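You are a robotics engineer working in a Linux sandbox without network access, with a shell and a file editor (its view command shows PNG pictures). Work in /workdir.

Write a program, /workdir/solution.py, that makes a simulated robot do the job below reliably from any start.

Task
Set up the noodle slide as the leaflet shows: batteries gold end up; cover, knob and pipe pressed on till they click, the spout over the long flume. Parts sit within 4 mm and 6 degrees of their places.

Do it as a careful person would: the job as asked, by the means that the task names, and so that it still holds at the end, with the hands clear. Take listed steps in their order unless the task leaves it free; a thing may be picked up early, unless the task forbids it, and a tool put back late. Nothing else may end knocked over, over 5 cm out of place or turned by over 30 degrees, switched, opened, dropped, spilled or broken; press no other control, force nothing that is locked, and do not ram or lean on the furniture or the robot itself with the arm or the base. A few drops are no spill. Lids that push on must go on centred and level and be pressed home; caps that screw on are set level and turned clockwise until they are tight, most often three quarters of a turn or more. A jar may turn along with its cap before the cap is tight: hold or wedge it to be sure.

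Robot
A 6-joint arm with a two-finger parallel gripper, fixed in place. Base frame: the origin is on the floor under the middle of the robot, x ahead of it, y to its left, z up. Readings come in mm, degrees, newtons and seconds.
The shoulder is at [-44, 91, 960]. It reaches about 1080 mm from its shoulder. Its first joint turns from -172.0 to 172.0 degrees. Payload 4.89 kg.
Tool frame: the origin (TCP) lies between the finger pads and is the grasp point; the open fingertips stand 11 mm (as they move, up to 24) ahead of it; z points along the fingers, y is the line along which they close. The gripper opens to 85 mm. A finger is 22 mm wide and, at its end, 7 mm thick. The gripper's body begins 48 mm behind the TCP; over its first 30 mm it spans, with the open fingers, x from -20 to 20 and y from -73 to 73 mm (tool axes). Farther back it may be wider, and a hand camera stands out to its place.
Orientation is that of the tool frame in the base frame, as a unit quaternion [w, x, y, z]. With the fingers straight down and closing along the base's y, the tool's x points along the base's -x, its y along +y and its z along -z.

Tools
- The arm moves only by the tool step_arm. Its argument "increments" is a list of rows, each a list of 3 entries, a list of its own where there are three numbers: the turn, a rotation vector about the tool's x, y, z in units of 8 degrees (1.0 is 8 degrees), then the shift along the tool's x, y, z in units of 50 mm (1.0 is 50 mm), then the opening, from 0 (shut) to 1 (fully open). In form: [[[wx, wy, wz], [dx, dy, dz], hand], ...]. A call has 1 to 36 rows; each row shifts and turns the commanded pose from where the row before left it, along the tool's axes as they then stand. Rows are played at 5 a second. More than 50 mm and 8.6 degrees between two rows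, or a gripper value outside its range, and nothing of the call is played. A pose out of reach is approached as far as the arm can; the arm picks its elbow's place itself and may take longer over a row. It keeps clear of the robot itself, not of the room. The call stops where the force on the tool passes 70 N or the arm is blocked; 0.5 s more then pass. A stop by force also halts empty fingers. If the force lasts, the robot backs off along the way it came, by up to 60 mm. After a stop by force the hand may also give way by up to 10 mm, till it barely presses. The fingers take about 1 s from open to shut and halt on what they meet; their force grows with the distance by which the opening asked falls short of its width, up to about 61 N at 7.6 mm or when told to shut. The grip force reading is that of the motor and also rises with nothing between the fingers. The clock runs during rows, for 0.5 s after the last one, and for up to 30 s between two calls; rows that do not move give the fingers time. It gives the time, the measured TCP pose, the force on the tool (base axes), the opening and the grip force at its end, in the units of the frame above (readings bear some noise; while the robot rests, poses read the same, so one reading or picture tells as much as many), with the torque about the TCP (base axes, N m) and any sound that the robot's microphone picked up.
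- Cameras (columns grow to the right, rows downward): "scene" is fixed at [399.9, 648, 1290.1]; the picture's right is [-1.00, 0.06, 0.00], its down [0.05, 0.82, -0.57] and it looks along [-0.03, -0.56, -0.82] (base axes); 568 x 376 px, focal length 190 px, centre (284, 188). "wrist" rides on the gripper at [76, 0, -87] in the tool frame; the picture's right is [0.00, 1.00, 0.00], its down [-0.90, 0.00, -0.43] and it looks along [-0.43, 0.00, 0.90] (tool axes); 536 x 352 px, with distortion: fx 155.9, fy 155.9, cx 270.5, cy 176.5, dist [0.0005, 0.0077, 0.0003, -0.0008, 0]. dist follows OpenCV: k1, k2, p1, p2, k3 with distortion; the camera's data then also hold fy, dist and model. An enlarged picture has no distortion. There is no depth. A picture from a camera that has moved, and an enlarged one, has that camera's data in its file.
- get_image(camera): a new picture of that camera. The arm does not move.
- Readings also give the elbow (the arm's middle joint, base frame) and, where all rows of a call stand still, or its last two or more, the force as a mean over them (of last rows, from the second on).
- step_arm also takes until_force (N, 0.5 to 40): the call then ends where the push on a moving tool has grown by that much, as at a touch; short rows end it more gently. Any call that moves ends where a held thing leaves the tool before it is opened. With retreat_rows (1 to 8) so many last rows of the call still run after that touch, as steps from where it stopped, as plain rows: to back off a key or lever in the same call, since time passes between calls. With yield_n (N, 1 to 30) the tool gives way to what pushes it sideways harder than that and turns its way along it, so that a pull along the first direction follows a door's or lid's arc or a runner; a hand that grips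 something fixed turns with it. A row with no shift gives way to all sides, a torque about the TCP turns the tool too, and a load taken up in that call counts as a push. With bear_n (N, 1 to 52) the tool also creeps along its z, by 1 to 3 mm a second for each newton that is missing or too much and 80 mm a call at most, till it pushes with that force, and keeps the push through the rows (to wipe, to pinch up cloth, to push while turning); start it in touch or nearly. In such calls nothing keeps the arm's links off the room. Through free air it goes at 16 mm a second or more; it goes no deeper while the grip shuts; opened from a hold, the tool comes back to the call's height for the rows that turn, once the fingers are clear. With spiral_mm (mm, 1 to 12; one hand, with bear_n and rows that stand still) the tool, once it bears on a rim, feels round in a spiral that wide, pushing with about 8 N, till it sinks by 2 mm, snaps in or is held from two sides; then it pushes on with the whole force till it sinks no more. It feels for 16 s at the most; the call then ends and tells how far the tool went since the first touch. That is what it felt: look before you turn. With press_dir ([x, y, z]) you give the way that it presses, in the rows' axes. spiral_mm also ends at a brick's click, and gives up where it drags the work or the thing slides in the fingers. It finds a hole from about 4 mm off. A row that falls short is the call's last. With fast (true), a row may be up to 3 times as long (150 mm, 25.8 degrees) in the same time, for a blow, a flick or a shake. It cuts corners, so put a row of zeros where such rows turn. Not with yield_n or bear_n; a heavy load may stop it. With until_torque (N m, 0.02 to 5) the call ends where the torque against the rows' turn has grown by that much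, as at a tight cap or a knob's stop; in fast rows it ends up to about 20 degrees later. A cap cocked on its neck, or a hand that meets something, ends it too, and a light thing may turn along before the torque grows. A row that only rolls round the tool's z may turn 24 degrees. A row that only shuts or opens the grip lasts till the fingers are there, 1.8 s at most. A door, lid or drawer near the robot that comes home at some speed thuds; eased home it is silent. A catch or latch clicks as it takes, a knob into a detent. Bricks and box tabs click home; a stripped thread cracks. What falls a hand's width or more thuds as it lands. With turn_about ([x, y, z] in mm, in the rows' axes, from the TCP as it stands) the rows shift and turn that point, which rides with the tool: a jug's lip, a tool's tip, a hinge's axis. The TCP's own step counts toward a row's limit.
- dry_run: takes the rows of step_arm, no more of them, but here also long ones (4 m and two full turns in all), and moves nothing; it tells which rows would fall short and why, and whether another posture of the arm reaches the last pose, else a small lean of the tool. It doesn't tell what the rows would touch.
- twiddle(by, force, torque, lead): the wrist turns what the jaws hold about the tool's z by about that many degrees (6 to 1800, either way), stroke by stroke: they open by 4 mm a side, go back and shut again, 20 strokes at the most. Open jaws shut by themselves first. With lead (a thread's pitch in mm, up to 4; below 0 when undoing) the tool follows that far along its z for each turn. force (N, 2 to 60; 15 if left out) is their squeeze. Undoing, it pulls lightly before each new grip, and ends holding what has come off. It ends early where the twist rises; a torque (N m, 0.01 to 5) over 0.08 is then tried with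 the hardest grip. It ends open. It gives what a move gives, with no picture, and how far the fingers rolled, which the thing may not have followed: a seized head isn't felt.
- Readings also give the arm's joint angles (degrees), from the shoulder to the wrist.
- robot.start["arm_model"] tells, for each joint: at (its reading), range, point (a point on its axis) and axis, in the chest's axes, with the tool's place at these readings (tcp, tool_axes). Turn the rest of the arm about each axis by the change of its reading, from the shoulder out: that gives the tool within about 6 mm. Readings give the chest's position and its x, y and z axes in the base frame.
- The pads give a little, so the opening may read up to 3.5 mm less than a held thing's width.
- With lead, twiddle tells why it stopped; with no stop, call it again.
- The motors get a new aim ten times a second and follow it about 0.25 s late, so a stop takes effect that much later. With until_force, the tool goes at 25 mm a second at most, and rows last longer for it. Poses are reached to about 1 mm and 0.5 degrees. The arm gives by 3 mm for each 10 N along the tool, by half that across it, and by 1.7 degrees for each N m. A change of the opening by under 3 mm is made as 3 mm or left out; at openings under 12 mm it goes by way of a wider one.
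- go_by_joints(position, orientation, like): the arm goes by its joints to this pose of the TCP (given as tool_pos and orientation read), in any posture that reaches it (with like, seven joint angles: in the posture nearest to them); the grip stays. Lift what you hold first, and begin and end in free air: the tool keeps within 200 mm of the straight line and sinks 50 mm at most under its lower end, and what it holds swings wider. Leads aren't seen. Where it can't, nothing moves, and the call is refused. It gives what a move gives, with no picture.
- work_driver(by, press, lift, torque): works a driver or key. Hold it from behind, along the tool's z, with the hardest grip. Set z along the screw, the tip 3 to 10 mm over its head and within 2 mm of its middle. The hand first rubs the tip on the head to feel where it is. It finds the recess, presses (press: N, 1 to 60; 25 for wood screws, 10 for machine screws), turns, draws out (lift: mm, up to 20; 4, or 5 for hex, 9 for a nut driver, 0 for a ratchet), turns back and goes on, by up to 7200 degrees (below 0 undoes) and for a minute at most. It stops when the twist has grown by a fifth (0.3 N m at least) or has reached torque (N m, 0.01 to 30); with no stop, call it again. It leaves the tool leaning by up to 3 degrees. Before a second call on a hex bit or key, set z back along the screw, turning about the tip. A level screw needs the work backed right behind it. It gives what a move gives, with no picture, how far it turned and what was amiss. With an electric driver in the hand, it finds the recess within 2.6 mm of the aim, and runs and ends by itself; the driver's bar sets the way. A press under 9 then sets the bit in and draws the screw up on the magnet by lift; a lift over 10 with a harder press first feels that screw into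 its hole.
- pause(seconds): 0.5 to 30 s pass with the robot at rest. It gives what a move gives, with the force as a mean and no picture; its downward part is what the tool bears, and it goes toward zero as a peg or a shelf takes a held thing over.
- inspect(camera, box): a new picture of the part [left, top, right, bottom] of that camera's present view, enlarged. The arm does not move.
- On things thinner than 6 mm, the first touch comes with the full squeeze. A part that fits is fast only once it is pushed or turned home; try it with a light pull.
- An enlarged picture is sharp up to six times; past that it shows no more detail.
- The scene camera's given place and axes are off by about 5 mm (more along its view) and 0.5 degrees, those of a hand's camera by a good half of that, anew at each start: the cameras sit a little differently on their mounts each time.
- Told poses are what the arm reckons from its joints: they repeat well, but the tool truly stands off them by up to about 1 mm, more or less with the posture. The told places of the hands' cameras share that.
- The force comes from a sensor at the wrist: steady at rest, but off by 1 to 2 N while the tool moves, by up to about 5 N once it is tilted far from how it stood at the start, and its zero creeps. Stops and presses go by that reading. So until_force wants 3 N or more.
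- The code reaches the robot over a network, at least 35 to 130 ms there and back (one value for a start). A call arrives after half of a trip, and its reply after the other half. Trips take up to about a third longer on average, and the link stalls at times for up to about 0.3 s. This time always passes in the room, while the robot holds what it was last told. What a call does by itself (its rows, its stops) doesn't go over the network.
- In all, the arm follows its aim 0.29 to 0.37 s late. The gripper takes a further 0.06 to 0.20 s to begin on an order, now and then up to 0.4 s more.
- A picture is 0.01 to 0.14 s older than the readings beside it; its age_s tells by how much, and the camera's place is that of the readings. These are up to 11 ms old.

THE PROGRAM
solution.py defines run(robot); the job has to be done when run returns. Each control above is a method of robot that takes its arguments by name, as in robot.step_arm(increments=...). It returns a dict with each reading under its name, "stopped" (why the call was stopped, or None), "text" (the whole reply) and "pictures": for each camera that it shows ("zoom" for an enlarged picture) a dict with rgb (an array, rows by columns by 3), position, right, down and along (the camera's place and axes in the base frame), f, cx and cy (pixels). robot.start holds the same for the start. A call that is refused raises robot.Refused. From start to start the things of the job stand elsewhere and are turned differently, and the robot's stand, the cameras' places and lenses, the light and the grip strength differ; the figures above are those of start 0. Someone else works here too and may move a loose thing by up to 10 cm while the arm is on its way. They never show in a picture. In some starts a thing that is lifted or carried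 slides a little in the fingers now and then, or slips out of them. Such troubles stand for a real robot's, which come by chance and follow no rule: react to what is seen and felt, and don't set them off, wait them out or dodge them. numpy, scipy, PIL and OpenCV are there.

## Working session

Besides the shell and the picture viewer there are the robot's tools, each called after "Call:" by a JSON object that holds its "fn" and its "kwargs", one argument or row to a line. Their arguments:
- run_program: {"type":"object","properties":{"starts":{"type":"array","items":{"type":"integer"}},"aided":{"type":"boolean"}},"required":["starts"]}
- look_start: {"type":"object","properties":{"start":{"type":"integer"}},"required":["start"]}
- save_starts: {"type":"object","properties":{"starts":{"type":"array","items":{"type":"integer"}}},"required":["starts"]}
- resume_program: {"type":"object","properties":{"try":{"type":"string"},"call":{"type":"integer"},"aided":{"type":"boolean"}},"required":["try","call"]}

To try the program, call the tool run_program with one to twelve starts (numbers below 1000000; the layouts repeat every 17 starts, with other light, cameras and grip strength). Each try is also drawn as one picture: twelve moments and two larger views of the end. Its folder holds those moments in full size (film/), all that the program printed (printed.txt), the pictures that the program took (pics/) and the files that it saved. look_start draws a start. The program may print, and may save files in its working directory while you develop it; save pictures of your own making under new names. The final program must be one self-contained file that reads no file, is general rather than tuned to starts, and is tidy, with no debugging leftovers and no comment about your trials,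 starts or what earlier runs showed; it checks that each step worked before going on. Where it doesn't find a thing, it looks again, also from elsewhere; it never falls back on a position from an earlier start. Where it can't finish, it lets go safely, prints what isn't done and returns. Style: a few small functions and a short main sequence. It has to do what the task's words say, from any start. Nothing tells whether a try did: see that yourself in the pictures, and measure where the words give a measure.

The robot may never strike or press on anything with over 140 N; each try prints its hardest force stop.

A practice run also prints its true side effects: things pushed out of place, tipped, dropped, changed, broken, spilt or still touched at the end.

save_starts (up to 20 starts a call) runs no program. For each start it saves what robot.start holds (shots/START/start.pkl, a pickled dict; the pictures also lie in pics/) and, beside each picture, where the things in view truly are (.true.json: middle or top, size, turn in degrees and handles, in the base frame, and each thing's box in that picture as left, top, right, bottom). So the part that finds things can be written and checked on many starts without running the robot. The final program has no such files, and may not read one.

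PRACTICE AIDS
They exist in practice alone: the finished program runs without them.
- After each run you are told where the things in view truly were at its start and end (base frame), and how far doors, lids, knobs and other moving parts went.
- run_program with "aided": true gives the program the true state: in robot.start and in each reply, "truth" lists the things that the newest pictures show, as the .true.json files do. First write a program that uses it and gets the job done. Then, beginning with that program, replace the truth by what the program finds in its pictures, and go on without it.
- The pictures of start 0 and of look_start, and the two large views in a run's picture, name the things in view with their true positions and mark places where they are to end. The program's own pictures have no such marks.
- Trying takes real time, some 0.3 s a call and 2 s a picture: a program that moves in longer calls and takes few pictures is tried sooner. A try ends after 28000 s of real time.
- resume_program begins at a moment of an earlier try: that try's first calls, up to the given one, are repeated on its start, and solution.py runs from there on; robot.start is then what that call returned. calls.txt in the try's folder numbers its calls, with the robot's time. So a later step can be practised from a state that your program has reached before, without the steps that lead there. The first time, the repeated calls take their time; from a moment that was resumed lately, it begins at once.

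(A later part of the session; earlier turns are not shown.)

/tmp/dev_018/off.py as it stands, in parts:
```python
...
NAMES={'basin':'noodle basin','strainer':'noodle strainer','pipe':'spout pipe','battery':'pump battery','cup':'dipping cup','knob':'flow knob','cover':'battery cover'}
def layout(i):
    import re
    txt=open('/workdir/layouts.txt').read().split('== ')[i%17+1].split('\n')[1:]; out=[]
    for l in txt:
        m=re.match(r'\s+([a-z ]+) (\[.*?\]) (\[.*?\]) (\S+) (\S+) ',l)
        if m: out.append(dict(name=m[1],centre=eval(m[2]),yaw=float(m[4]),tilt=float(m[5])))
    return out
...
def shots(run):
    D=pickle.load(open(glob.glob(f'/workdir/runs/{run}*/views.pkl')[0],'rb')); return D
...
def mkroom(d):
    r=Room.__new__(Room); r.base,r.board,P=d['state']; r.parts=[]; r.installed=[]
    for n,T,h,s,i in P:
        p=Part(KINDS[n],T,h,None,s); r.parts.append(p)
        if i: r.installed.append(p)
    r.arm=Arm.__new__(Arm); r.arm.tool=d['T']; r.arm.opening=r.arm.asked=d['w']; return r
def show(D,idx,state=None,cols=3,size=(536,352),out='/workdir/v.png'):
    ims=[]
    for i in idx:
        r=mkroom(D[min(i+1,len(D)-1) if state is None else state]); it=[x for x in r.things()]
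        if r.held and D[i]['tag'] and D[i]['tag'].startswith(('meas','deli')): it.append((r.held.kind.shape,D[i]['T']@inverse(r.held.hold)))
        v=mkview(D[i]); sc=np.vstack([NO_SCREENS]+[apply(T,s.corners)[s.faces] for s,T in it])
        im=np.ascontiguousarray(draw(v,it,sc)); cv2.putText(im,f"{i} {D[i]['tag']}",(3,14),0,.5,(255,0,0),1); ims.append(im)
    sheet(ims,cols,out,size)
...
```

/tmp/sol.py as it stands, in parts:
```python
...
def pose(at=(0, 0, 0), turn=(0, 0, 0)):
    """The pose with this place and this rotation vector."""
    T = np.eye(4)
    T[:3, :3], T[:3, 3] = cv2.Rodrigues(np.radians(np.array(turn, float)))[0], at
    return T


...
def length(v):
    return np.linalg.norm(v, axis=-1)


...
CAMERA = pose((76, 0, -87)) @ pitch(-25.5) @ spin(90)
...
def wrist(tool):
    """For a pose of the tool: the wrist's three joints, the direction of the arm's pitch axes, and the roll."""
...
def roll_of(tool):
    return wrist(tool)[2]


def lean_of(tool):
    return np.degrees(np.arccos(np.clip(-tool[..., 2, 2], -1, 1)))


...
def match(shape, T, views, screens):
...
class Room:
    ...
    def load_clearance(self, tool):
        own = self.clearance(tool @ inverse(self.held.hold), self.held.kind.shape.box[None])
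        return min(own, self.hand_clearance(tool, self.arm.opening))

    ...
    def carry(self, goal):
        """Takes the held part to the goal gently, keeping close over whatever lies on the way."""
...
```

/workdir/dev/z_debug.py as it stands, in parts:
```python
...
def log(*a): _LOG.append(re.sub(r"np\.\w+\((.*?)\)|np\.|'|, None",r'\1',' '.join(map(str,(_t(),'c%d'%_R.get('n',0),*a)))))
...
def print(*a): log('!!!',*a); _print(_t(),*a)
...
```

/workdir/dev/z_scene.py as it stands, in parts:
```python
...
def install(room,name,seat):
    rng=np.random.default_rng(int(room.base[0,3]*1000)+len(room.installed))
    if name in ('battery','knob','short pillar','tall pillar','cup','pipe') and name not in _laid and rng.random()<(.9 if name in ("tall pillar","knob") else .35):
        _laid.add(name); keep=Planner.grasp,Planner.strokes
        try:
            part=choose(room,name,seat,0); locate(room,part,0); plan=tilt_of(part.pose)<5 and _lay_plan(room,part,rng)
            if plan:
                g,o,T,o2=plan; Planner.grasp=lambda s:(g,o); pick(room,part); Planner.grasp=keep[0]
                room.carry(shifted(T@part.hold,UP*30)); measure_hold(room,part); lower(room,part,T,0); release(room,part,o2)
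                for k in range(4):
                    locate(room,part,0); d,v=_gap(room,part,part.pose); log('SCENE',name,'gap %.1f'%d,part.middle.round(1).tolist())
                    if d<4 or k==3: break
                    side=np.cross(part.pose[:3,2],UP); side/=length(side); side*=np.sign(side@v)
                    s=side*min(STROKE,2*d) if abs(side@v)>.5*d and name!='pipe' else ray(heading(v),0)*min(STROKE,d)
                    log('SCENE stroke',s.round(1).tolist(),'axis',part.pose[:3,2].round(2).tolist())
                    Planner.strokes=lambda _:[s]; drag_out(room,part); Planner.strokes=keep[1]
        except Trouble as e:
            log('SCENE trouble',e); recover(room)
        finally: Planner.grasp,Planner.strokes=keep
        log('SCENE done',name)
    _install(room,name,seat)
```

```bash
cd /workdir/dev && export OMP_NUM_THREADS=1 && cat > /tmp/a.py <<'E'
exec(open('/workdir/dev/off.py').read())
D=shots('020_start6')
for i in range(249,292):
    d=D[i]; T=d['T']; j=wrist(T)[0]
    r=mkroom(d)
    print(i,d['tag'],int(d['t']),T[:3,3].round(0),'lean %.0f'%lean_of(T),'dir',T[:3,2].round(2),j.round(0).tolist())
show(D,[251,253,254,258,259,260,265,269,274,277,280,281],cols=4,size=(402,264))
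E
python3 /tmp/a.py; ls /workdir/runs/020_start6/film; grep -n "" /workdir/runs/020_start6/calls.txt | sed -n '795,800p' | cut -c1-200
```

```text
249 locate pipe 1962 [ 658.  234. 1054.] lean 32 dir [ 0.15 -0.5  -0.85] [[622.0, 356.0, 1260.0], [528.0, 321.0, 1265.0], [576.0, 196.0, 1265.0]]
250 locate pipe 1965 [ 699.  132. 1075.] lean 3 dir [-0.06  0.   -1.  ] [[713.0, 131.0, 1316.0], [613.0, 131.0, 1322.0], [612.0, -3.0, 1322.0]]
251 locate pipe 1969 [ 658.   28. 1055.] lean 32 dir [ 0.16  0.5  -0.85] [[620.0, -93.0, 1261.0], [528.0, -54.0, 1267.0], [475.0, -177.0, 1267.0]]
252 locate cup 1974 [ 586. -116.  967.] lean 28 dir [ 0.19 -0.43 -0.89] [[541.0, -14.0, 1181.0], [451.0, 15.0, 1148.0], [410.0, -112.0, 1148.0]]
253 locate cup 1979 [ 646. -186.  973.] lean 3 dir [-0.06  0.   -1.  ] [[660.0, -187.0, 1215.0], [573.0, -137.0, 1220.0], [506.0, -254.0, 1220.0]]
254 locate cup 1982 [ 603. -292.  951.] lean 31 dir [ 0.15  0.5  -0.85] [[566.0, -413.0, 1157.0], [507.0, -340.0, 1189.0], [402.0, -424.0, 1189.0]]
255 pick cup 1995 [ 601. -226.  826.] lean 45 dir [-0.    0.71 -0.7 ] [[602.0, -398.0, 996.0], [548.0, -339.0, 1056.0], [449.0, -429.0, 1056.0]]
256 measure_hold cup 2014 [ 624. -205.  806.] lean 45 dir [-0.7  -0.09 -0.71] [[794.0, -183.0, 978.0], [724.0, -152.0, 1042.0], [669.0, -274.0, 1042.0]]
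257 locate cup 2029 [ 585. -139.  970.] lean 28 dir [ 0.19 -0.42 -0.89] [[539.0, -36.0, 1184.0], [451.0, -3.0, 1150.0], [404.0, -129.0, 1150.0]]
258 locate cup 2034 [ 644. -208.  977.] lean 3 dir [-0.05 -0.   -1.  ] [[657.0, -207.0, 1219.0], [571.0, -155.0, 1223.0], [502.0, -270.0, 1223.0]]
259 locate cup 2037 [ 602. -315.  954.] lean 32 dir [ 0.15  0.5  -0.85] [[567.0, -437.0, 1160.0], [509.0, -362.0, 1194.0], [403.0, -444.0, 1194.0]]
260 None 2054 [ 618. -211.  873.] lean 0 dir [ 0.01  0.   -1.  ] [[616.0, -211.0, 1115.0], [533.0, -156.0, 1115.0], [459.0, -267.0, 1115.0]]
261 locate cup 2072 [ 584. -138.  968.] lean 27 dir [ 0.19 -0.42 -0.89] [[537.0, -37.0, 1183.0], [449.0, -3.0, 1148.0], [402.0, -129.0, 1148.0]]
262 locate cup 2076 [ 644. -207.  976.] lean 3 dir [-0.05 -0.   -1.  ] [[657.0, -207.0, 1218.0], [571.0, -155.0, 1222.0], [502.0, -269.0, 1222.0]]
263 locate cup 2080 [ 601. -313.  953.] lean 32 dir [ 0.15  0.5  -0.85] [[565.0, -435.0, 1159.0], [507.0, -360.0, 1193.0], [401.0, -442.0, 1193.0]]
264 None 2096 [ 619. -234.  867.] lean 20 dir [-0.    0.34 -0.94] [[619.0, -315.0, 1095.0], [546.0, -251.0, 1118.0], [457.0, -351.0, 1118.0]]
265 locate cup 2119 [ 584. -136.  968.] lean 27 dir [ 0.19 -0.42 -0.89] [[538.0, -35.0, 1183.0], [450.0, -2.0, 1148.0], [404.0, -128.0, 1148.0]]
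266 locate cup 2123 [ 645. -206.  976.] lean 3 dir [-0.05 -0.   -1.  ] [[658.0, -205.0, 1217.0], [572.0, -153.0, 1222.0], [503.0, -268.0, 1222.0]]
267 locate cup 2127 [ 602. -311.  952.] lean 32 dir [ 0.15  0.5  -0.85] [[564.0, -432.0, 1158.0], [507.0, -358.0, 1191.0], [401.0, -440.0, 1191.0]]
268 locate cup 2138 [ 581. -122.  967.] lean 27 dir [ 0.19 -0.42 -0.89] [[535.0, -21.0, 1182.0], [446.0, 10.0, 1149.0], [403.0, -117.0, 1149.0]]
269 locate cup 2143 [ 643. -193.  976.] lean 3 dir [-0.05 -0.01 -1.  ] [[656.0, -191.0, 1217.0], [570.0, -141.0, 1222.0], [503.0, -257.0, 1222.0]]
270 locate cup 2146 [ 600. -299.  951.] lean 32 dir [ 0.15  0.5  -0.85] [[564.0, -421.0, 1158.0], [505.0, -347.0, 1191.0], [400.0, -430.0, 1191.0]]
271 pick cup 2160 [ 657. -178.  823.] lean 37 dir [-0.59 -0.14 -0.79] [[800.0, -144.0, 1015.0], [721.0, -114.0, 1069.0], [673.0, -239.0, 1069.0]]
272 measure_hold cup 2176 [ 601. -252.  816.] lean 45 dir [ 0.64 -0.3  -0.71] [[448.0, -180.0, 989.0], [394.0, -130.0, 921.0], [303.0, -227.0, 921.0]]
273 locate cup 2188 [ 600. -190.  967.] lean 27 dir [ 0.19 -0.42 -0.89] [[553.0, -89.0, 1181.0], [470.0, -49.0, 1144.0], [412.0, -169.0, 1144.0]]
274 locate cup 2193 [ 661. -259.  974.] lean 3 dir [-0.05 -0.   -1.  ] [[674.0, -259.0, 1215.0], [591.0, -202.0, 1220.0], [516.0, -313.0, 1220.0]]
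275 locate cup 2196 [ 586. -338.  961.] lean 29 dir [ 0.3   0.37 -0.88] [[513.0, -428.0, 1173.0], [458.0, -346.0, 1189.0], [347.0, -422.0, 1189.0]]
276 pick cup 2208 [ 612. -259.  842.] lean 0 dir [-0.01 -0.   -1.  ] [[613.0, -258.0, 1084.0], [534.0, -197.0, 1084.0], [452.0, -303.0, 1084.0]]
277 measure_hold cup 2221 [476. -30. 831.] lean 0 dir [ 0. -0. -1.] [[475.0, -30.0, 1073.0], [383.0, 9.0, 1073.0], [331.0, -114.0, 1073.0]]
278 deliver cup 2221 [476. -30. 831.] lean 0 dir [ 0. -0. -1.] [[475.0, -30.0, 1073.0], [383.0, 9.0, 1073.0], [331.0, -114.0, 1073.0]]
279 locate cup 2234 [486.  64. 950.] lean 31 dir [ 0.15 -0.5  -0.85] [[449.0, 185.0, 1157.0], [351.0, 172.0, 1147.0], [368.0, 39.0, 1147.0]]
280 locate cup 2238 [524. -31. 972.] lean 3 dir [-0.05 -0.01 -1.  ] [[536.0, -30.0, 1214.0], [442.0, 4.0, 1218.0], [397.0, -122.0, 1218.0]]
281 locate cup 2241 [ 485. -128.  951.] lean 32 dir [ 0.15  0.5  -0.85] [[450.0, -250.0, 1157.0], [388.0, -178.0, 1189.0], [286.0, -265.0, 1189.0]]
282 locate cup 2246 [795. -87. 939.] lean 32 dir [ 0.15 -0.5  -0.85] [[757.0, 35.0, 1145.0], [662.0, 49.0, 1119.0], [643.0, -84.0, 1119.0]]
283 locate cup 2249 [ 838. -194.  961.] lean 3 dir [-0.05 -0.   -1.  ] [[850.0, -194.0, 1203.0], [758.0, -154.0, 1208.0], [705.0, -278.0, 1208.0]]
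284 locate cup 2252 [ 812. -269.  890.] lean 32 dir [ 0.15  0.5  -0.85] [[774.0, -391.0, 1095.0], [698.0, -331.0, 1117.0], [615.0, -436.0, 1117.0]]
285 pick cup 2264 [ 791. -192.  831.] lean 0 dir [-0.01  0.   -1.  ] [[793.0, -192.0, 1073.0], [702.0, -150.0, 1074.0], [646.0, -271.0, 1074.0]]
286 measure_hold cup 2278 [ 465. -103.  833.] lean 0 dir [ 0.  0. -1.] [[465.0, -104.0, 1075.0], [381.0, -49.0, 1075.0], [308.0, -161.0, 1075.0]]
287 deliver cup 2278 [ 465. -103.  833.] lean 0 dir [ 0.  0. -1.] [[465.0, -104.0, 1075.0], [381.0, -49.0, 1075.0], [308.0, -161.0, 1075.0]]
288 locate cup 2291 [475.  -6. 950.] lean 32 dir [ 0.15 -0.5  -0.85] [[440.0, 116.0, 1157.0], [342.0, 120.0, 1137.0], [335.0, -13.0, 1137.0]]
289 locate cup 2295 [ 514. -101.  972.] lean 3 dir [-0.05 -0.   -1.  ] [[525.0, -100.0, 1213.0], [438.0, -53.0, 1217.0], [374.0, -170.0, 1217.0]]
290 locate cup 2298 [ 475. -199.  950.] lean 32 dir [ 0.15  0.51 -0.85] [[439.0, -322.0, 1155.0], [387.0, -245.0, 1192.0], [276.0, -320.0, 1192.0]]
291 review  2303 [ 527.  182. 1038.] lean 37 dir [ 0.18 -0.57 -0.8 ] [[482.0, 320.0, 1232.0], [390.0, 281.0, 1238.0], [441.0, 158.0, 1238.0]]
00_0s.png
01_54s.png
02_206s.png
03_329s.png
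04_526s.png
05_814s.png
06_1249s.png
07_1547s.png
08_1912s.png
09_2363s.png
10_3259s.png
11_3723s.png
795:795 1995.9 s inspect
796:796 1997.3 s step_arm
797:797 1999.6 s step_arm
798:798 2002.0 s step_arm
799:799 2011.2 s step_arm
800:800 2014.9 s step_arm
```

View /workdir/v.png

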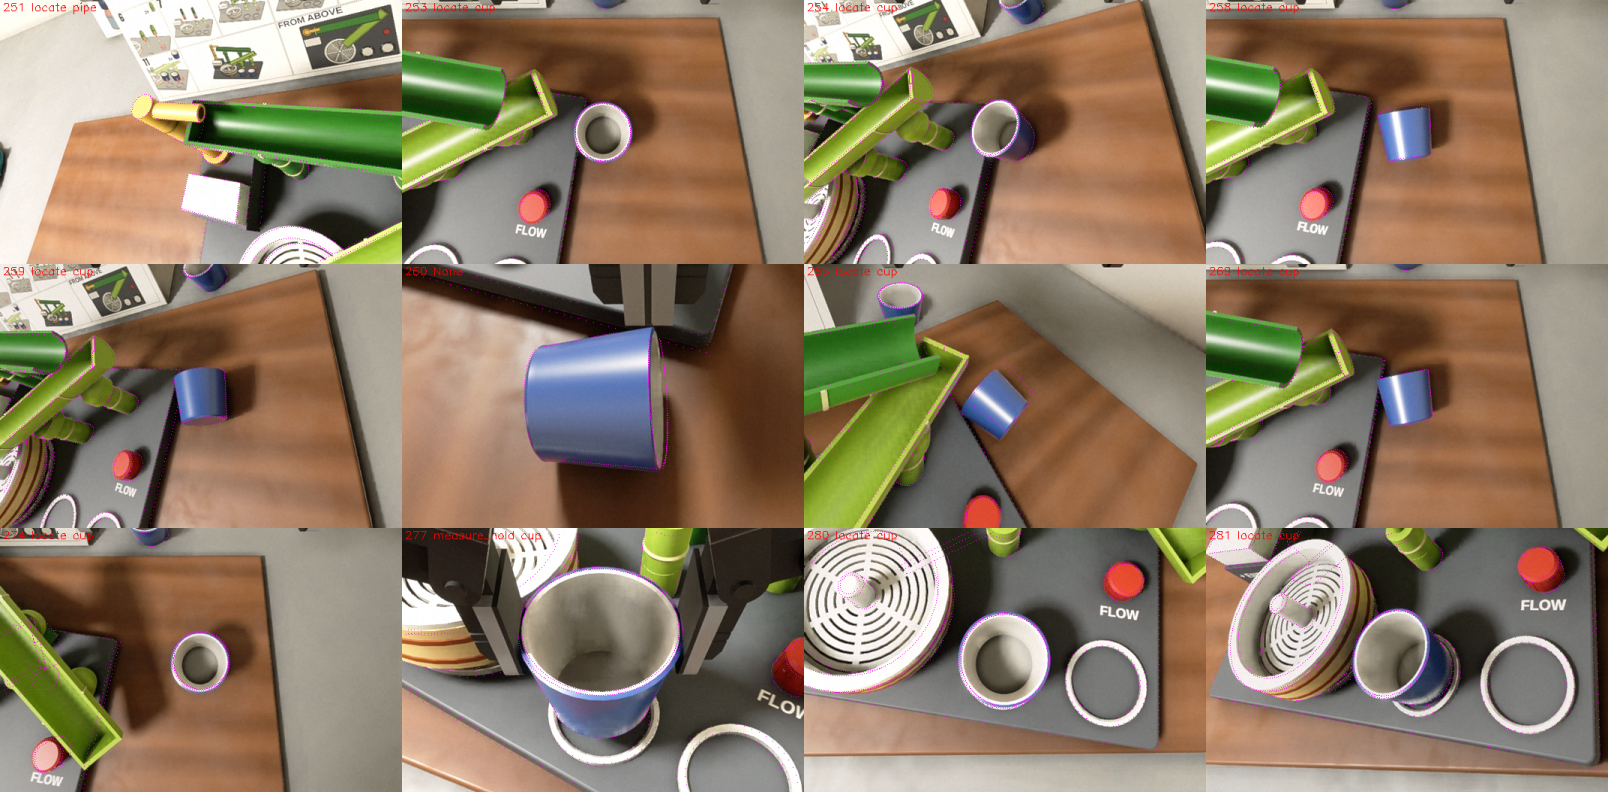

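```bash
cd /workdir/dev && export OMP_NUM_THREADS=1 && sed -n '848,862p' /workdir/runs/020_start6/calls.txt | cut -c1-100; cat > /tmp/a.py <<'E'
exec(open('/workdir/dev/off.py').read())
D=shots('020_start6')
r=mkroom(D[272]); part=r.held
r0=mkroom(D[271]); p0=r0.parts[r.parts.index(part)]
start=p0.pose@part.hold; goal=D[272]['T']
r.arm.tool=start; got=[]
r.arm.move=lambda *g,**k: got.extend(g)
r.carry(goal)
for T in got:
    j=wrist(T)[0]
    print(T[:3,3].round(0),'lean %.0f roll %.0f'%(lean_of(T),roll_of(T)),'gap %.1f'%r.load_clearance(T),j.round(0).tolist(),(T@CAMERA)[:3,3].round(0))
show(D,[270,271,272,273],cols=2)
E
python3 /tmp/a.py
```

```text
848 2162.2 s step_arm
849 2164.5 s step_arm
850 2166.7 s step_arm
851 2175.3 s step_arm
852 2176.6 s step_arm
853 2176.7 s inspect
854 2179.6 s step_arm
855 2181.8 s step_arm
856 2183.2 s step_arm
857 2185.3 s step_arm
858 2188.9 s step_arm
859 2189.0 s inspect
860 2193.4 s step_arm
861 2193.5 s inspect
862 2196.7 s step_arm
[ 626. -186.  927.] lean 38 roll -26 gap 17.3 [[770.0, -151.0, 1119.0], [691.0, -118.0, 1171.0], [640.0, -242.0, 1171.0]] [ 618. -182. 1042.]
[ 625. -188.  912.] lean 35 roll -26 gap 15.1 [[760.0, -151.0, 1110.0], [679.0, -117.0, 1158.0], [627.0, -241.0, 1158.0]] [ 612. -183. 1027.]
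[ 624. -190.  911.] lean 33 roll -26 gap 15.0 [[749.0, -152.0, 1115.0], [667.0, -116.0, 1159.0], [614.0, -239.0, 1159.0]] [ 605. -183. 1025.]
[ 624. -193.  914.] lean 30 roll -26 gap 16.7 [[739.0, -153.0, 1123.0], [655.0, -116.0, 1163.0], [601.0, -238.0, 1163.0]] [ 599. -183. 1027.]
[ 623. -195.  912.] lean 28 roll -26 gap 15.4 [[728.0, -153.0, 1126.0], [643.0, -115.0, 1161.0], [588.0, -237.0, 1161.0]] [ 593. -183. 1023.]
[ 622. -197.  904.] lean 26 roll -25 gap 14.1 [[717.0, -154.0, 1122.0], [630.0, -114.0, 1152.0], [575.0, -236.0, 1152.0]] [ 587. -184. 1013.]
[ 621. -199.  902.] lean 23 roll -25 gap 15.4 [[706.0, -154.0, 1124.0], [618.0, -113.0, 1149.0], [561.0, -235.0, 1149.0]] [ 581. -184. 1009.]
[ 620. -202.  899.] lean 21 roll -25 gap 15.0 [[694.0, -155.0, 1125.0], [606.0, -113.0, 1145.0], [548.0, -234.0, 1145.0]] [ 575. -184. 1004.]
[ 619. -204.  896.] lean 19 roll -25 gap 14.7 [[683.0, -156.0, 1124.0], [594.0, -112.0, 1140.0], [535.0, -233.0, 1140.0]] [ 569. -185.  998.]
[ 618. -206.  886.] lean 17 roll -25 gap 15.0 [[671.0, -156.0, 1117.0], [582.0, -112.0, 1128.0], [522.0, -232.0, 1128.0]] [ 563. -185.  985.]
[ 618. -208.  889.] lean 16 roll -24 gap 16.6 [[659.0, -157.0, 1121.0], [571.0, -111.0, 1127.0], [509.0, -231.0, 1127.0]] [ 558. -186.  985.]
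[ 617. -211.  888.] lean 15 roll -24 gap 16.9 [[648.0, -158.0, 1123.0], [559.0, -111.0, 1124.0], [497.0, -230.0, 1124.0]] [ 553. -186.  981.]
[ 616. -213.  884.] lean 14 roll -24 gap 14.4 [[636.0, -159.0, 1119.0], [548.0, -111.0, 1115.0], [484.0, -229.0, 1115.0]] [ 547. -187.  973.]
[ 615. -215.  879.] lean 14 roll -24 gap 15.5 [[624.0, -159.0, 1114.0], [537.0, -111.0, 1106.0], [472.0, -228.0, 1106.0]] [ 543. -187.  964.]
[ 614. -217.  879.] lean 14 roll -23 gap 16.7 [[612.0, -160.0, 1114.0], [526.0, -111.0, 1101.0], [459.0, -228.0, 1101.0]] [ 538. -188.  961.]
[ 613. -220.  879.] lean 14 roll -23 gap 15.8 [[600.0, -161.0, 1113.0], [515.0, -111.0, 1096.0], [447.0, -227.0, 1096.0]] [ 533. -189.  956.]
[ 612. -222.  882.] lean 16 roll -23 gap 17.5 [[588.0, -162.0, 1115.0], [504.0, -112.0, 1093.0], [435.0, -226.0, 1093.0]] [ 529. -189.  955.]
[ 612. -224.  882.] lean 17 roll -22 gap 17.0 [[576.0, -163.0, 1114.0], [494.0, -112.0, 1088.0], [423.0, -226.0, 1088.0]] [ 525. -190.  951.]
[ 611. -227.  878.] lean 19 roll -22 gap 14.0 [[564.0, -164.0, 1107.0], [484.0, -113.0, 1077.0], [412.0, -225.0, 1077.0]] [ 522. -191.  942.]
[ 610. -229.  872.] lean 21 roll -21 gap 14.5 [[553.0, -165.0, 1098.0], [474.0, -113.0, 1064.0], [401.0, -225.0, 1064.0]] [ 518. -192.  931.]
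[ 609. -231.  873.] lean 23 roll -21 gap 16.6 [[541.0, -166.0, 1096.0], [465.0, -114.0, 1058.0], [389.0, -225.0, 1058.0]] [ 515. -193.  928.]
[ 608. -233.  870.] lean 25 roll -20 gap 14.8 [[530.0, -167.0, 1090.0], [456.0, -115.0, 1047.0], [379.0, -225.0, 1047.0]] [ 512. -194.  920.]
[ 607. -236.  865.] lean 27 roll -20 gap 14.2 [[519.0, -169.0, 1080.0], [447.0, -116.0, 1035.0], [368.0, -225.0, 1035.0]] [ 509. -195.  910.]
[ 607. -238.  859.] lean 30 roll -19 gap 15.3 [[508.0, -170.0, 1069.0], [438.0, -118.0, 1020.0], [358.0, -225.0, 1020.0]] [ 507. -196.  899.]
[ 606. -240.  857.] lean 32 roll -18 gap 14.6 [[497.0, -171.0, 1062.0], [430.0, -119.0, 1009.0], [348.0, -225.0, 1009.0]] [ 504. -197.  891.]
[ 605. -242.  855.] lean 35 roll -17 gap 14.4 [[487.0, -173.0, 1055.0], [422.0, -121.0, 999.0], [338.0, -225.0, 999.0]] [ 502. -198.  885.]
[ 604. -245.  853.] lean 37 roll -16 gap 14.3 [[476.0, -175.0, 1046.0], [415.0, -123.0, 987.0], [329.0, -225.0, 987.0]] [ 501. -199.  877.]
[ 603. -247.  838.] lean 39 roll -15 gap 15.8 [[466.0, -176.0, 1025.0], [408.0, -125.0, 962.0], [320.0, -226.0, 962.0]] [ 499. -200.  857.]
[ 602. -249.  823.] lean 42 roll -14 gap 18.1 [[457.0, -178.0, 1003.0], [401.0, -127.0, 937.0], [311.0, -227.0, 937.0]] [ 498. -201.  837.]
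[ 601. -252.  816.] lean 45 roll -13 gap 18.4 [[448.0, -180.0, 989.0], [394.0, -130.0, 921.0], [303.0, -227.0, 921.0]] [ 497. -203.  825.]
[ 601. -252.  816.] lean 45 roll -13 gap 18.4 [[448.0, -180.0, 989.0], [394.0, -130.0, 921.0], [303.0, -227.0, 921.0]] [ 497. -203.  825.]
```

View /workdir/v.png

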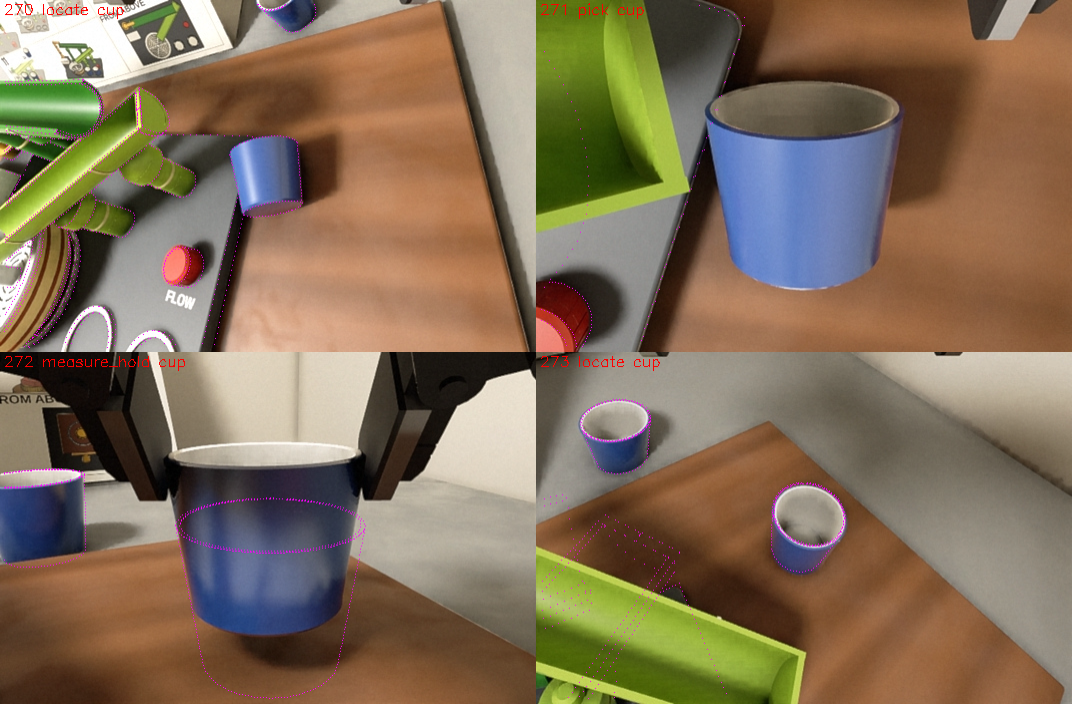

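```bash
cd /workdir && grep -h "click unheard" -B3 -A8 runs/020_start*/log.txt | cut -c1-150; echo; grep -n "belief" -A22 runs/020_start9/log.txt | cut -c1-170; echo; grep -n "belief" -A8 runs/020_start12/log.txt | cut -c1-170
```

```text
2008 c774    grip asked 0.0 reads 0.0
2028 c789    heard snap F [-2.8, -0.8, 21.6]
2033 c792 press_home (pipe, True) [0s v253]
2033 c792 SCENE click unheard pipe
2046 c799    grip asked 42.0 reads 41.4
2061 c806 check_base (True, share 0.86, ([533.6, 201.9, 742.8], yaw -90.3 tilt 0.0)) [0s v257]
2061 c806 locate (pipe, share 0.94, [0.7, 1.2]) [0s v254]
2075 c812 best_match (cup, (0.8, [566.0, -37.7, 766.1], yaw -68.6 tilt 0.0)) [6s v260]
2075 c812 locate (cup, share 0.80, [208.8, 0.0]) [6s v257]
2093 c817 pick (cup, share 0.79, lean 0 slant 0 roll -0 w 54.7) [2s v260]
2099 c819 measure_hold (True_, share 0.76, [0.2, 0.6, 0.5], [-0.1, -1.8, 0.1]) [0s v261]
2099 c820 check_base (True, share 0.92, ([534.0, 201.7, 742.8], yaw -90.3 tilt 0.0)) [0s v263]
--
 792 c306    grip asked 0.0 reads 0.0
 810 c319    heard snap F [-3.9, 1.4, 21.2]
 815 c322 press_home (knob, True) [0s v99]
 815 c322 SCENE click unheard knob
 842 c336 check_base (True, share 0.80, ([530.5, 151.9, 743.5], yaw -89.9 tilt 0.0)) [0s v103]
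 842 c336 locate (knob, share 0.94, [0.2, 0.8]) [1s v100]
 842 c336 SCENE base belief shifted
 853 c342 best_match (basin, (0.86, [634.2, -184.7, 766.9], yaw -90.0 tilt 0.0)) [3s v106]
 853 c342 !!! basin: the basin isnt where it was
 867 c348 best_match (basin, (0.88, [634.1, -184.7, 766.9], yaw -89.6 tilt 0.0)) [2s v109]
 867 c348 locate (basin, share 0.88, [453.1, 0.0]) [3s v106]
 883 c353    grip asked 0.0 reads 3.1
--
 854 c335    grip asked 0.0 reads 0.0
 878 c354    heard snap F [-3.4, 1.1, 31.4]
 883 c357 press_home (knob, True) [0s v110]
 883 c357 SCENE click unheard knob
 911 c371 check_base (True, share 0.82, ([585.6, 101.3, 742.9], yaw -90.1 tilt 0.0)) [0s v114]
 911 c371 locate (knob, share 0.95, [0.8, 0.8]) [1s v111]
 922 c377 best_match (basin, (0.88, [676.7, -264.6, 767.1], yaw -85.1 tilt 0.0)) [3s v117]
 922 c377 locate (basin, share 0.88, [428.5, 0.0]) [3s v114]
 938 c382    grip asked 0.0 reads 4.0
 938 c382 pick (basin, share 0.84, lean 0 slant 0 roll -5 w 4.0) [2s v117]
 948 c385 measure_hold (True_, share 0.74, [-0.2, -0.7, 0.2], [-0.1, 0.1, 0.0]) [1s v118]
 948 c386 check_base (True, share 0.90, ([585.1, 99.7, 743.0], yaw -90.1 tilt 0.0)) [0s v120]

179:1123 c469 SCENE base belief shifted
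180-1137 c475 best_match (tall pillar, (0.87, [764.3, 471.6, 800.3], yaw -96.7 tilt 0.0)) [5s v157]
181-1137 c475 locate (tall pillar, share 0.85, [227.0, 0.0]) [6s v154]
182-1153 c480 pick (tall pillar, share 0.74, lean 0 slant 0 roll 1 w 24.0) [1s v157]
183-1159 c483 measure_hold (True_, share 0.90, [-5.9, -0.1, 0.3], [0.1, 22.2, 0.3]) [1s v158]
184-1159 c484 check_base (False, share 0.27, ([610.5, 295.1, 741.7], yaw -84.3 tilt 0.0)) [0s v160]
185-1174 c488 measure_hold (True_, share 0.88, [-7.1, -0.5, 1.5], [-0.1, 20.1, -0.1]) [0s v160]
186-1177 c490    touch at 8.8 F [1.0, -1.0, -0.0]
187-1177 c490 lower (False_, 0, [1.3, 0.9, 8.9], lean 21) [0s v161]
188-1180 c491 !!! tall pillar: the tall pillar doesnt go down into its place
189-1193 c495 measure_hold (True_, share 0.93, [3.6, -0.1, 0.7], [0.4, -22.4, -1.1]) [2s v161]
190-1193 c496 check_base (False, share 0.16, ([610.5, 295.1, 741.7], yaw -84.3 tilt 0.0)) [0s v163]
191-1203 c500 measure_hold (False_, share 0.03, [3.6, -0.1, 0.7], [0.4, -22.4, -1.1]) [2s v163]
192-1203 c500 !!! tall pillar: the tall pillar isnt to be seen in the fingers
193-1209 c503    stop stopped in row 3: the held thing left the tool; the commanded pose is now the measured one 
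194-1209 c503 !!! tall pillar: the arm stopped in row 3: the held thing left the tool; the commanded pose is now the measured one
195-1226 c512 check_base (True, share 0.91, ([590.2, 166.0, 741.5], yaw -100.1 tilt 0.0)) [0s v167]
196-1240 c518 best_match (tall pillar, (0.9, [610.6, 47.4, 770.0], yaw 6.6 tilt 89.8)) [4s v170]
197-1240 c518 best_match (cup, (0.77, [647.7, -41.5, 765.5], yaw -2.5 tilt 0.0)) [5s v170]
198-1261 c524 best_match (tall pillar, (0.92, [610.1, 47.5, 770.4], yaw 9.6 tilt 90.1)) [5s v173]
199-1261 c524 locate (tall pillar, share 0.14, [88.8, 90.1]) [5s v170]
200-1278 c529 pick (tall pillar, share 0.96, lean 30 slant 60 roll 51 w 24.0) [1s v173]
201-1288 c532 measure_hold (True_, share 0.90, [1.5, -0.4, -0.6], [-0.2, -0.0, 2.4]) [0s v174]

128: 842 c336 SCENE base belief shifted
129- 853 c342 best_match (basin, (0.86, [634.2, -184.7, 766.9], yaw -90.0 tilt 0.0)) [3s v106]
130- 853 c342 !!! basin: the basin isnt where it was
131- 867 c348 best_match (basin, (0.88, [634.1, -184.7, 766.9], yaw -89.6 tilt 0.0)) [2s v109]
132- 867 c348 locate (basin, share 0.88, [453.1, 0.0]) [3s v106]
133- 883 c353    grip asked 0.0 reads 3.1
134- 883 c353 pick (basin, share 0.84, lean 0 slant 0 roll 3 w 3.1) [2s v109]
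135- 891 c355 measure_hold (True_, share 0.73, [1.5, -0.2, 0.5], [-0.1, -0.0, -0.2]) [1s v110]
136- 891 c356 check_base (False, share 0.19, ([505.5, 196.9, 743.5], yaw -83.9 tilt 0.0)) [0s v112]
```

```bash
cd /workdir && awk '$1>=690 && $1<=800' runs/020_start6/log.txt | cut -c1-170; cat dev/ed.py
```

```text
 696 c276    bear went [4.5, 0.6, 0.8] F [-3.9, -1.0, 8.2] lean 0
 696 c277    grip asked 0.0 reads 0.0
 700 c279 drag_out (knob, [580.6, 55.0, 857.9]) [0s v89]
 711 c285 best_match (knob, (0.93, [581.1, 58.8, 771.2], yaw -50.7 tilt 90.9)) [5s v93]
 711 c285 locate (knob, share 0.88, [98.5, 90.9]) [5s v90]
 711 c285 SCENE knob gap 3.9 [581.1, 58.8, 771.2]
 711 c285 SCENE done knob
 727 c291 best_match (knob, (0.92, [581.0, 58.4, 771.9], yaw -50.4 tilt 91.1)) [5s v96]
 727 c291 locate (knob, share 0.53, [98.1, 91.1]) [6s v93]
 759 c296 pick (knob, share 0.97, lean 46 slant 45 roll 126 w 25.2) [11s v96]
 770 c299 measure_hold (True_, share 0.67, [0.5, -0.2, 0.1], [0.0, 1.2, -0.1]) [2s v97]
 773 c300    stop stopped in row 3: the held thing left the tool; the commanded pose is now the measured one 
 773 c300 !!! knob: the arm stopped in row 3: the held thing left the tool; the commanded pose is now the measured one
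 789 c309 best_match (knob, (0.89, [535.5, -163.7, 752.1], yaw -93.3 tilt 0.0)) [3s v101]
def sub(f,a,b,n=1):
    f='/workdir/dev/'+f; s=open(f).read(); assert s.count(a)>=1,(f,a); assert n==0 or s.count(a)==n,(f,a,s.count(a)); open(f,'w').write(s.replace(a,b))
def between(f,a,b,new):
    f='/workdir/dev/'+f; s=open(f).read(); i=s.index(a); j=s.index(b,i) if b else len(s); open(f,'w').write(s[:i]+new+s[j:])
```

```bash
cd /workdir/dev && export OMP_NUM_THREADS=1 && cat > /tmp/a.py <<'E'
exec(open('/workdir/dev/off.py').read())
import re,os
n=0
for d in sorted(glob.glob('/workdir/runs/0*')):
    if not os.path.exists(d+'/log.txt') or d.split('/')[-1][:3]<'013': continue
    s=int(d.split('start')[-1].split('_')[0]); L=open(d+'/log.txt').read().split('\n'); TT=layout(s); n+=1
    picked={}; out=[]; seen=set()
    for l in L:
        m=re.match(r'\s*(\d+) c\d+ best_match \((.*?), \([\d.]+, (\[.*?\])',l)
        p=re.match(r'\s*(\d+) c\d+ pick \((.*?),',l)
        if p: picked[p[2]]=picked.get(p[2],0)+1
        if m and m[2] not in picked:
            c=np.array(eval(m[3])); ts=[t for t in TT if t['name']==NAMES.get(m[2],m[2])]
            e=min(length((c-t['centre'])[:2]) for t in ts)
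            if e>22 and m[2] not in seen: seen.add(m[2]); out.append((m[2],int(m[1]),int(e)))
    if out: print(d.split('/')[-1],out)
print(n)
E
python3 /tmp/a.py
```

```text
014_start40 [('knob', 423, 75)]
014_start43 [('long flume', 948, 83)]
014_start44 [('pipe', 80, 24), ('cover', 284, 79)]
015_start44 [('strainer', 515, 42)]
015_start47 [('cup', 1137, 80)]
016_start43 [('battery', 144, 69)]
016_start59 [('long flume', 801, 78)]
017_start51 [('short flume', 798, 66)]
017_start53 [('long flume', 837, 96)]
017_start57 [('cover', 252, 60)]
017_start61 [('basin', 435, 30)]
017_start86 [('cup', 1218, 96)]
018_start64 [('cup', 1231, 98)]
018_start76 [('battery', 141, 62)]
018_start82 [('short flume', 798, 82)]
019_start11 [('basin', 653, 31)]
020_start12 [('basin', 853, 31)]
020_start3 [('pipe', 1045, 36)]
020_start6 [('cup', 1568, 49)]
020_start9 [('cup', 1240, 56)]
63
```

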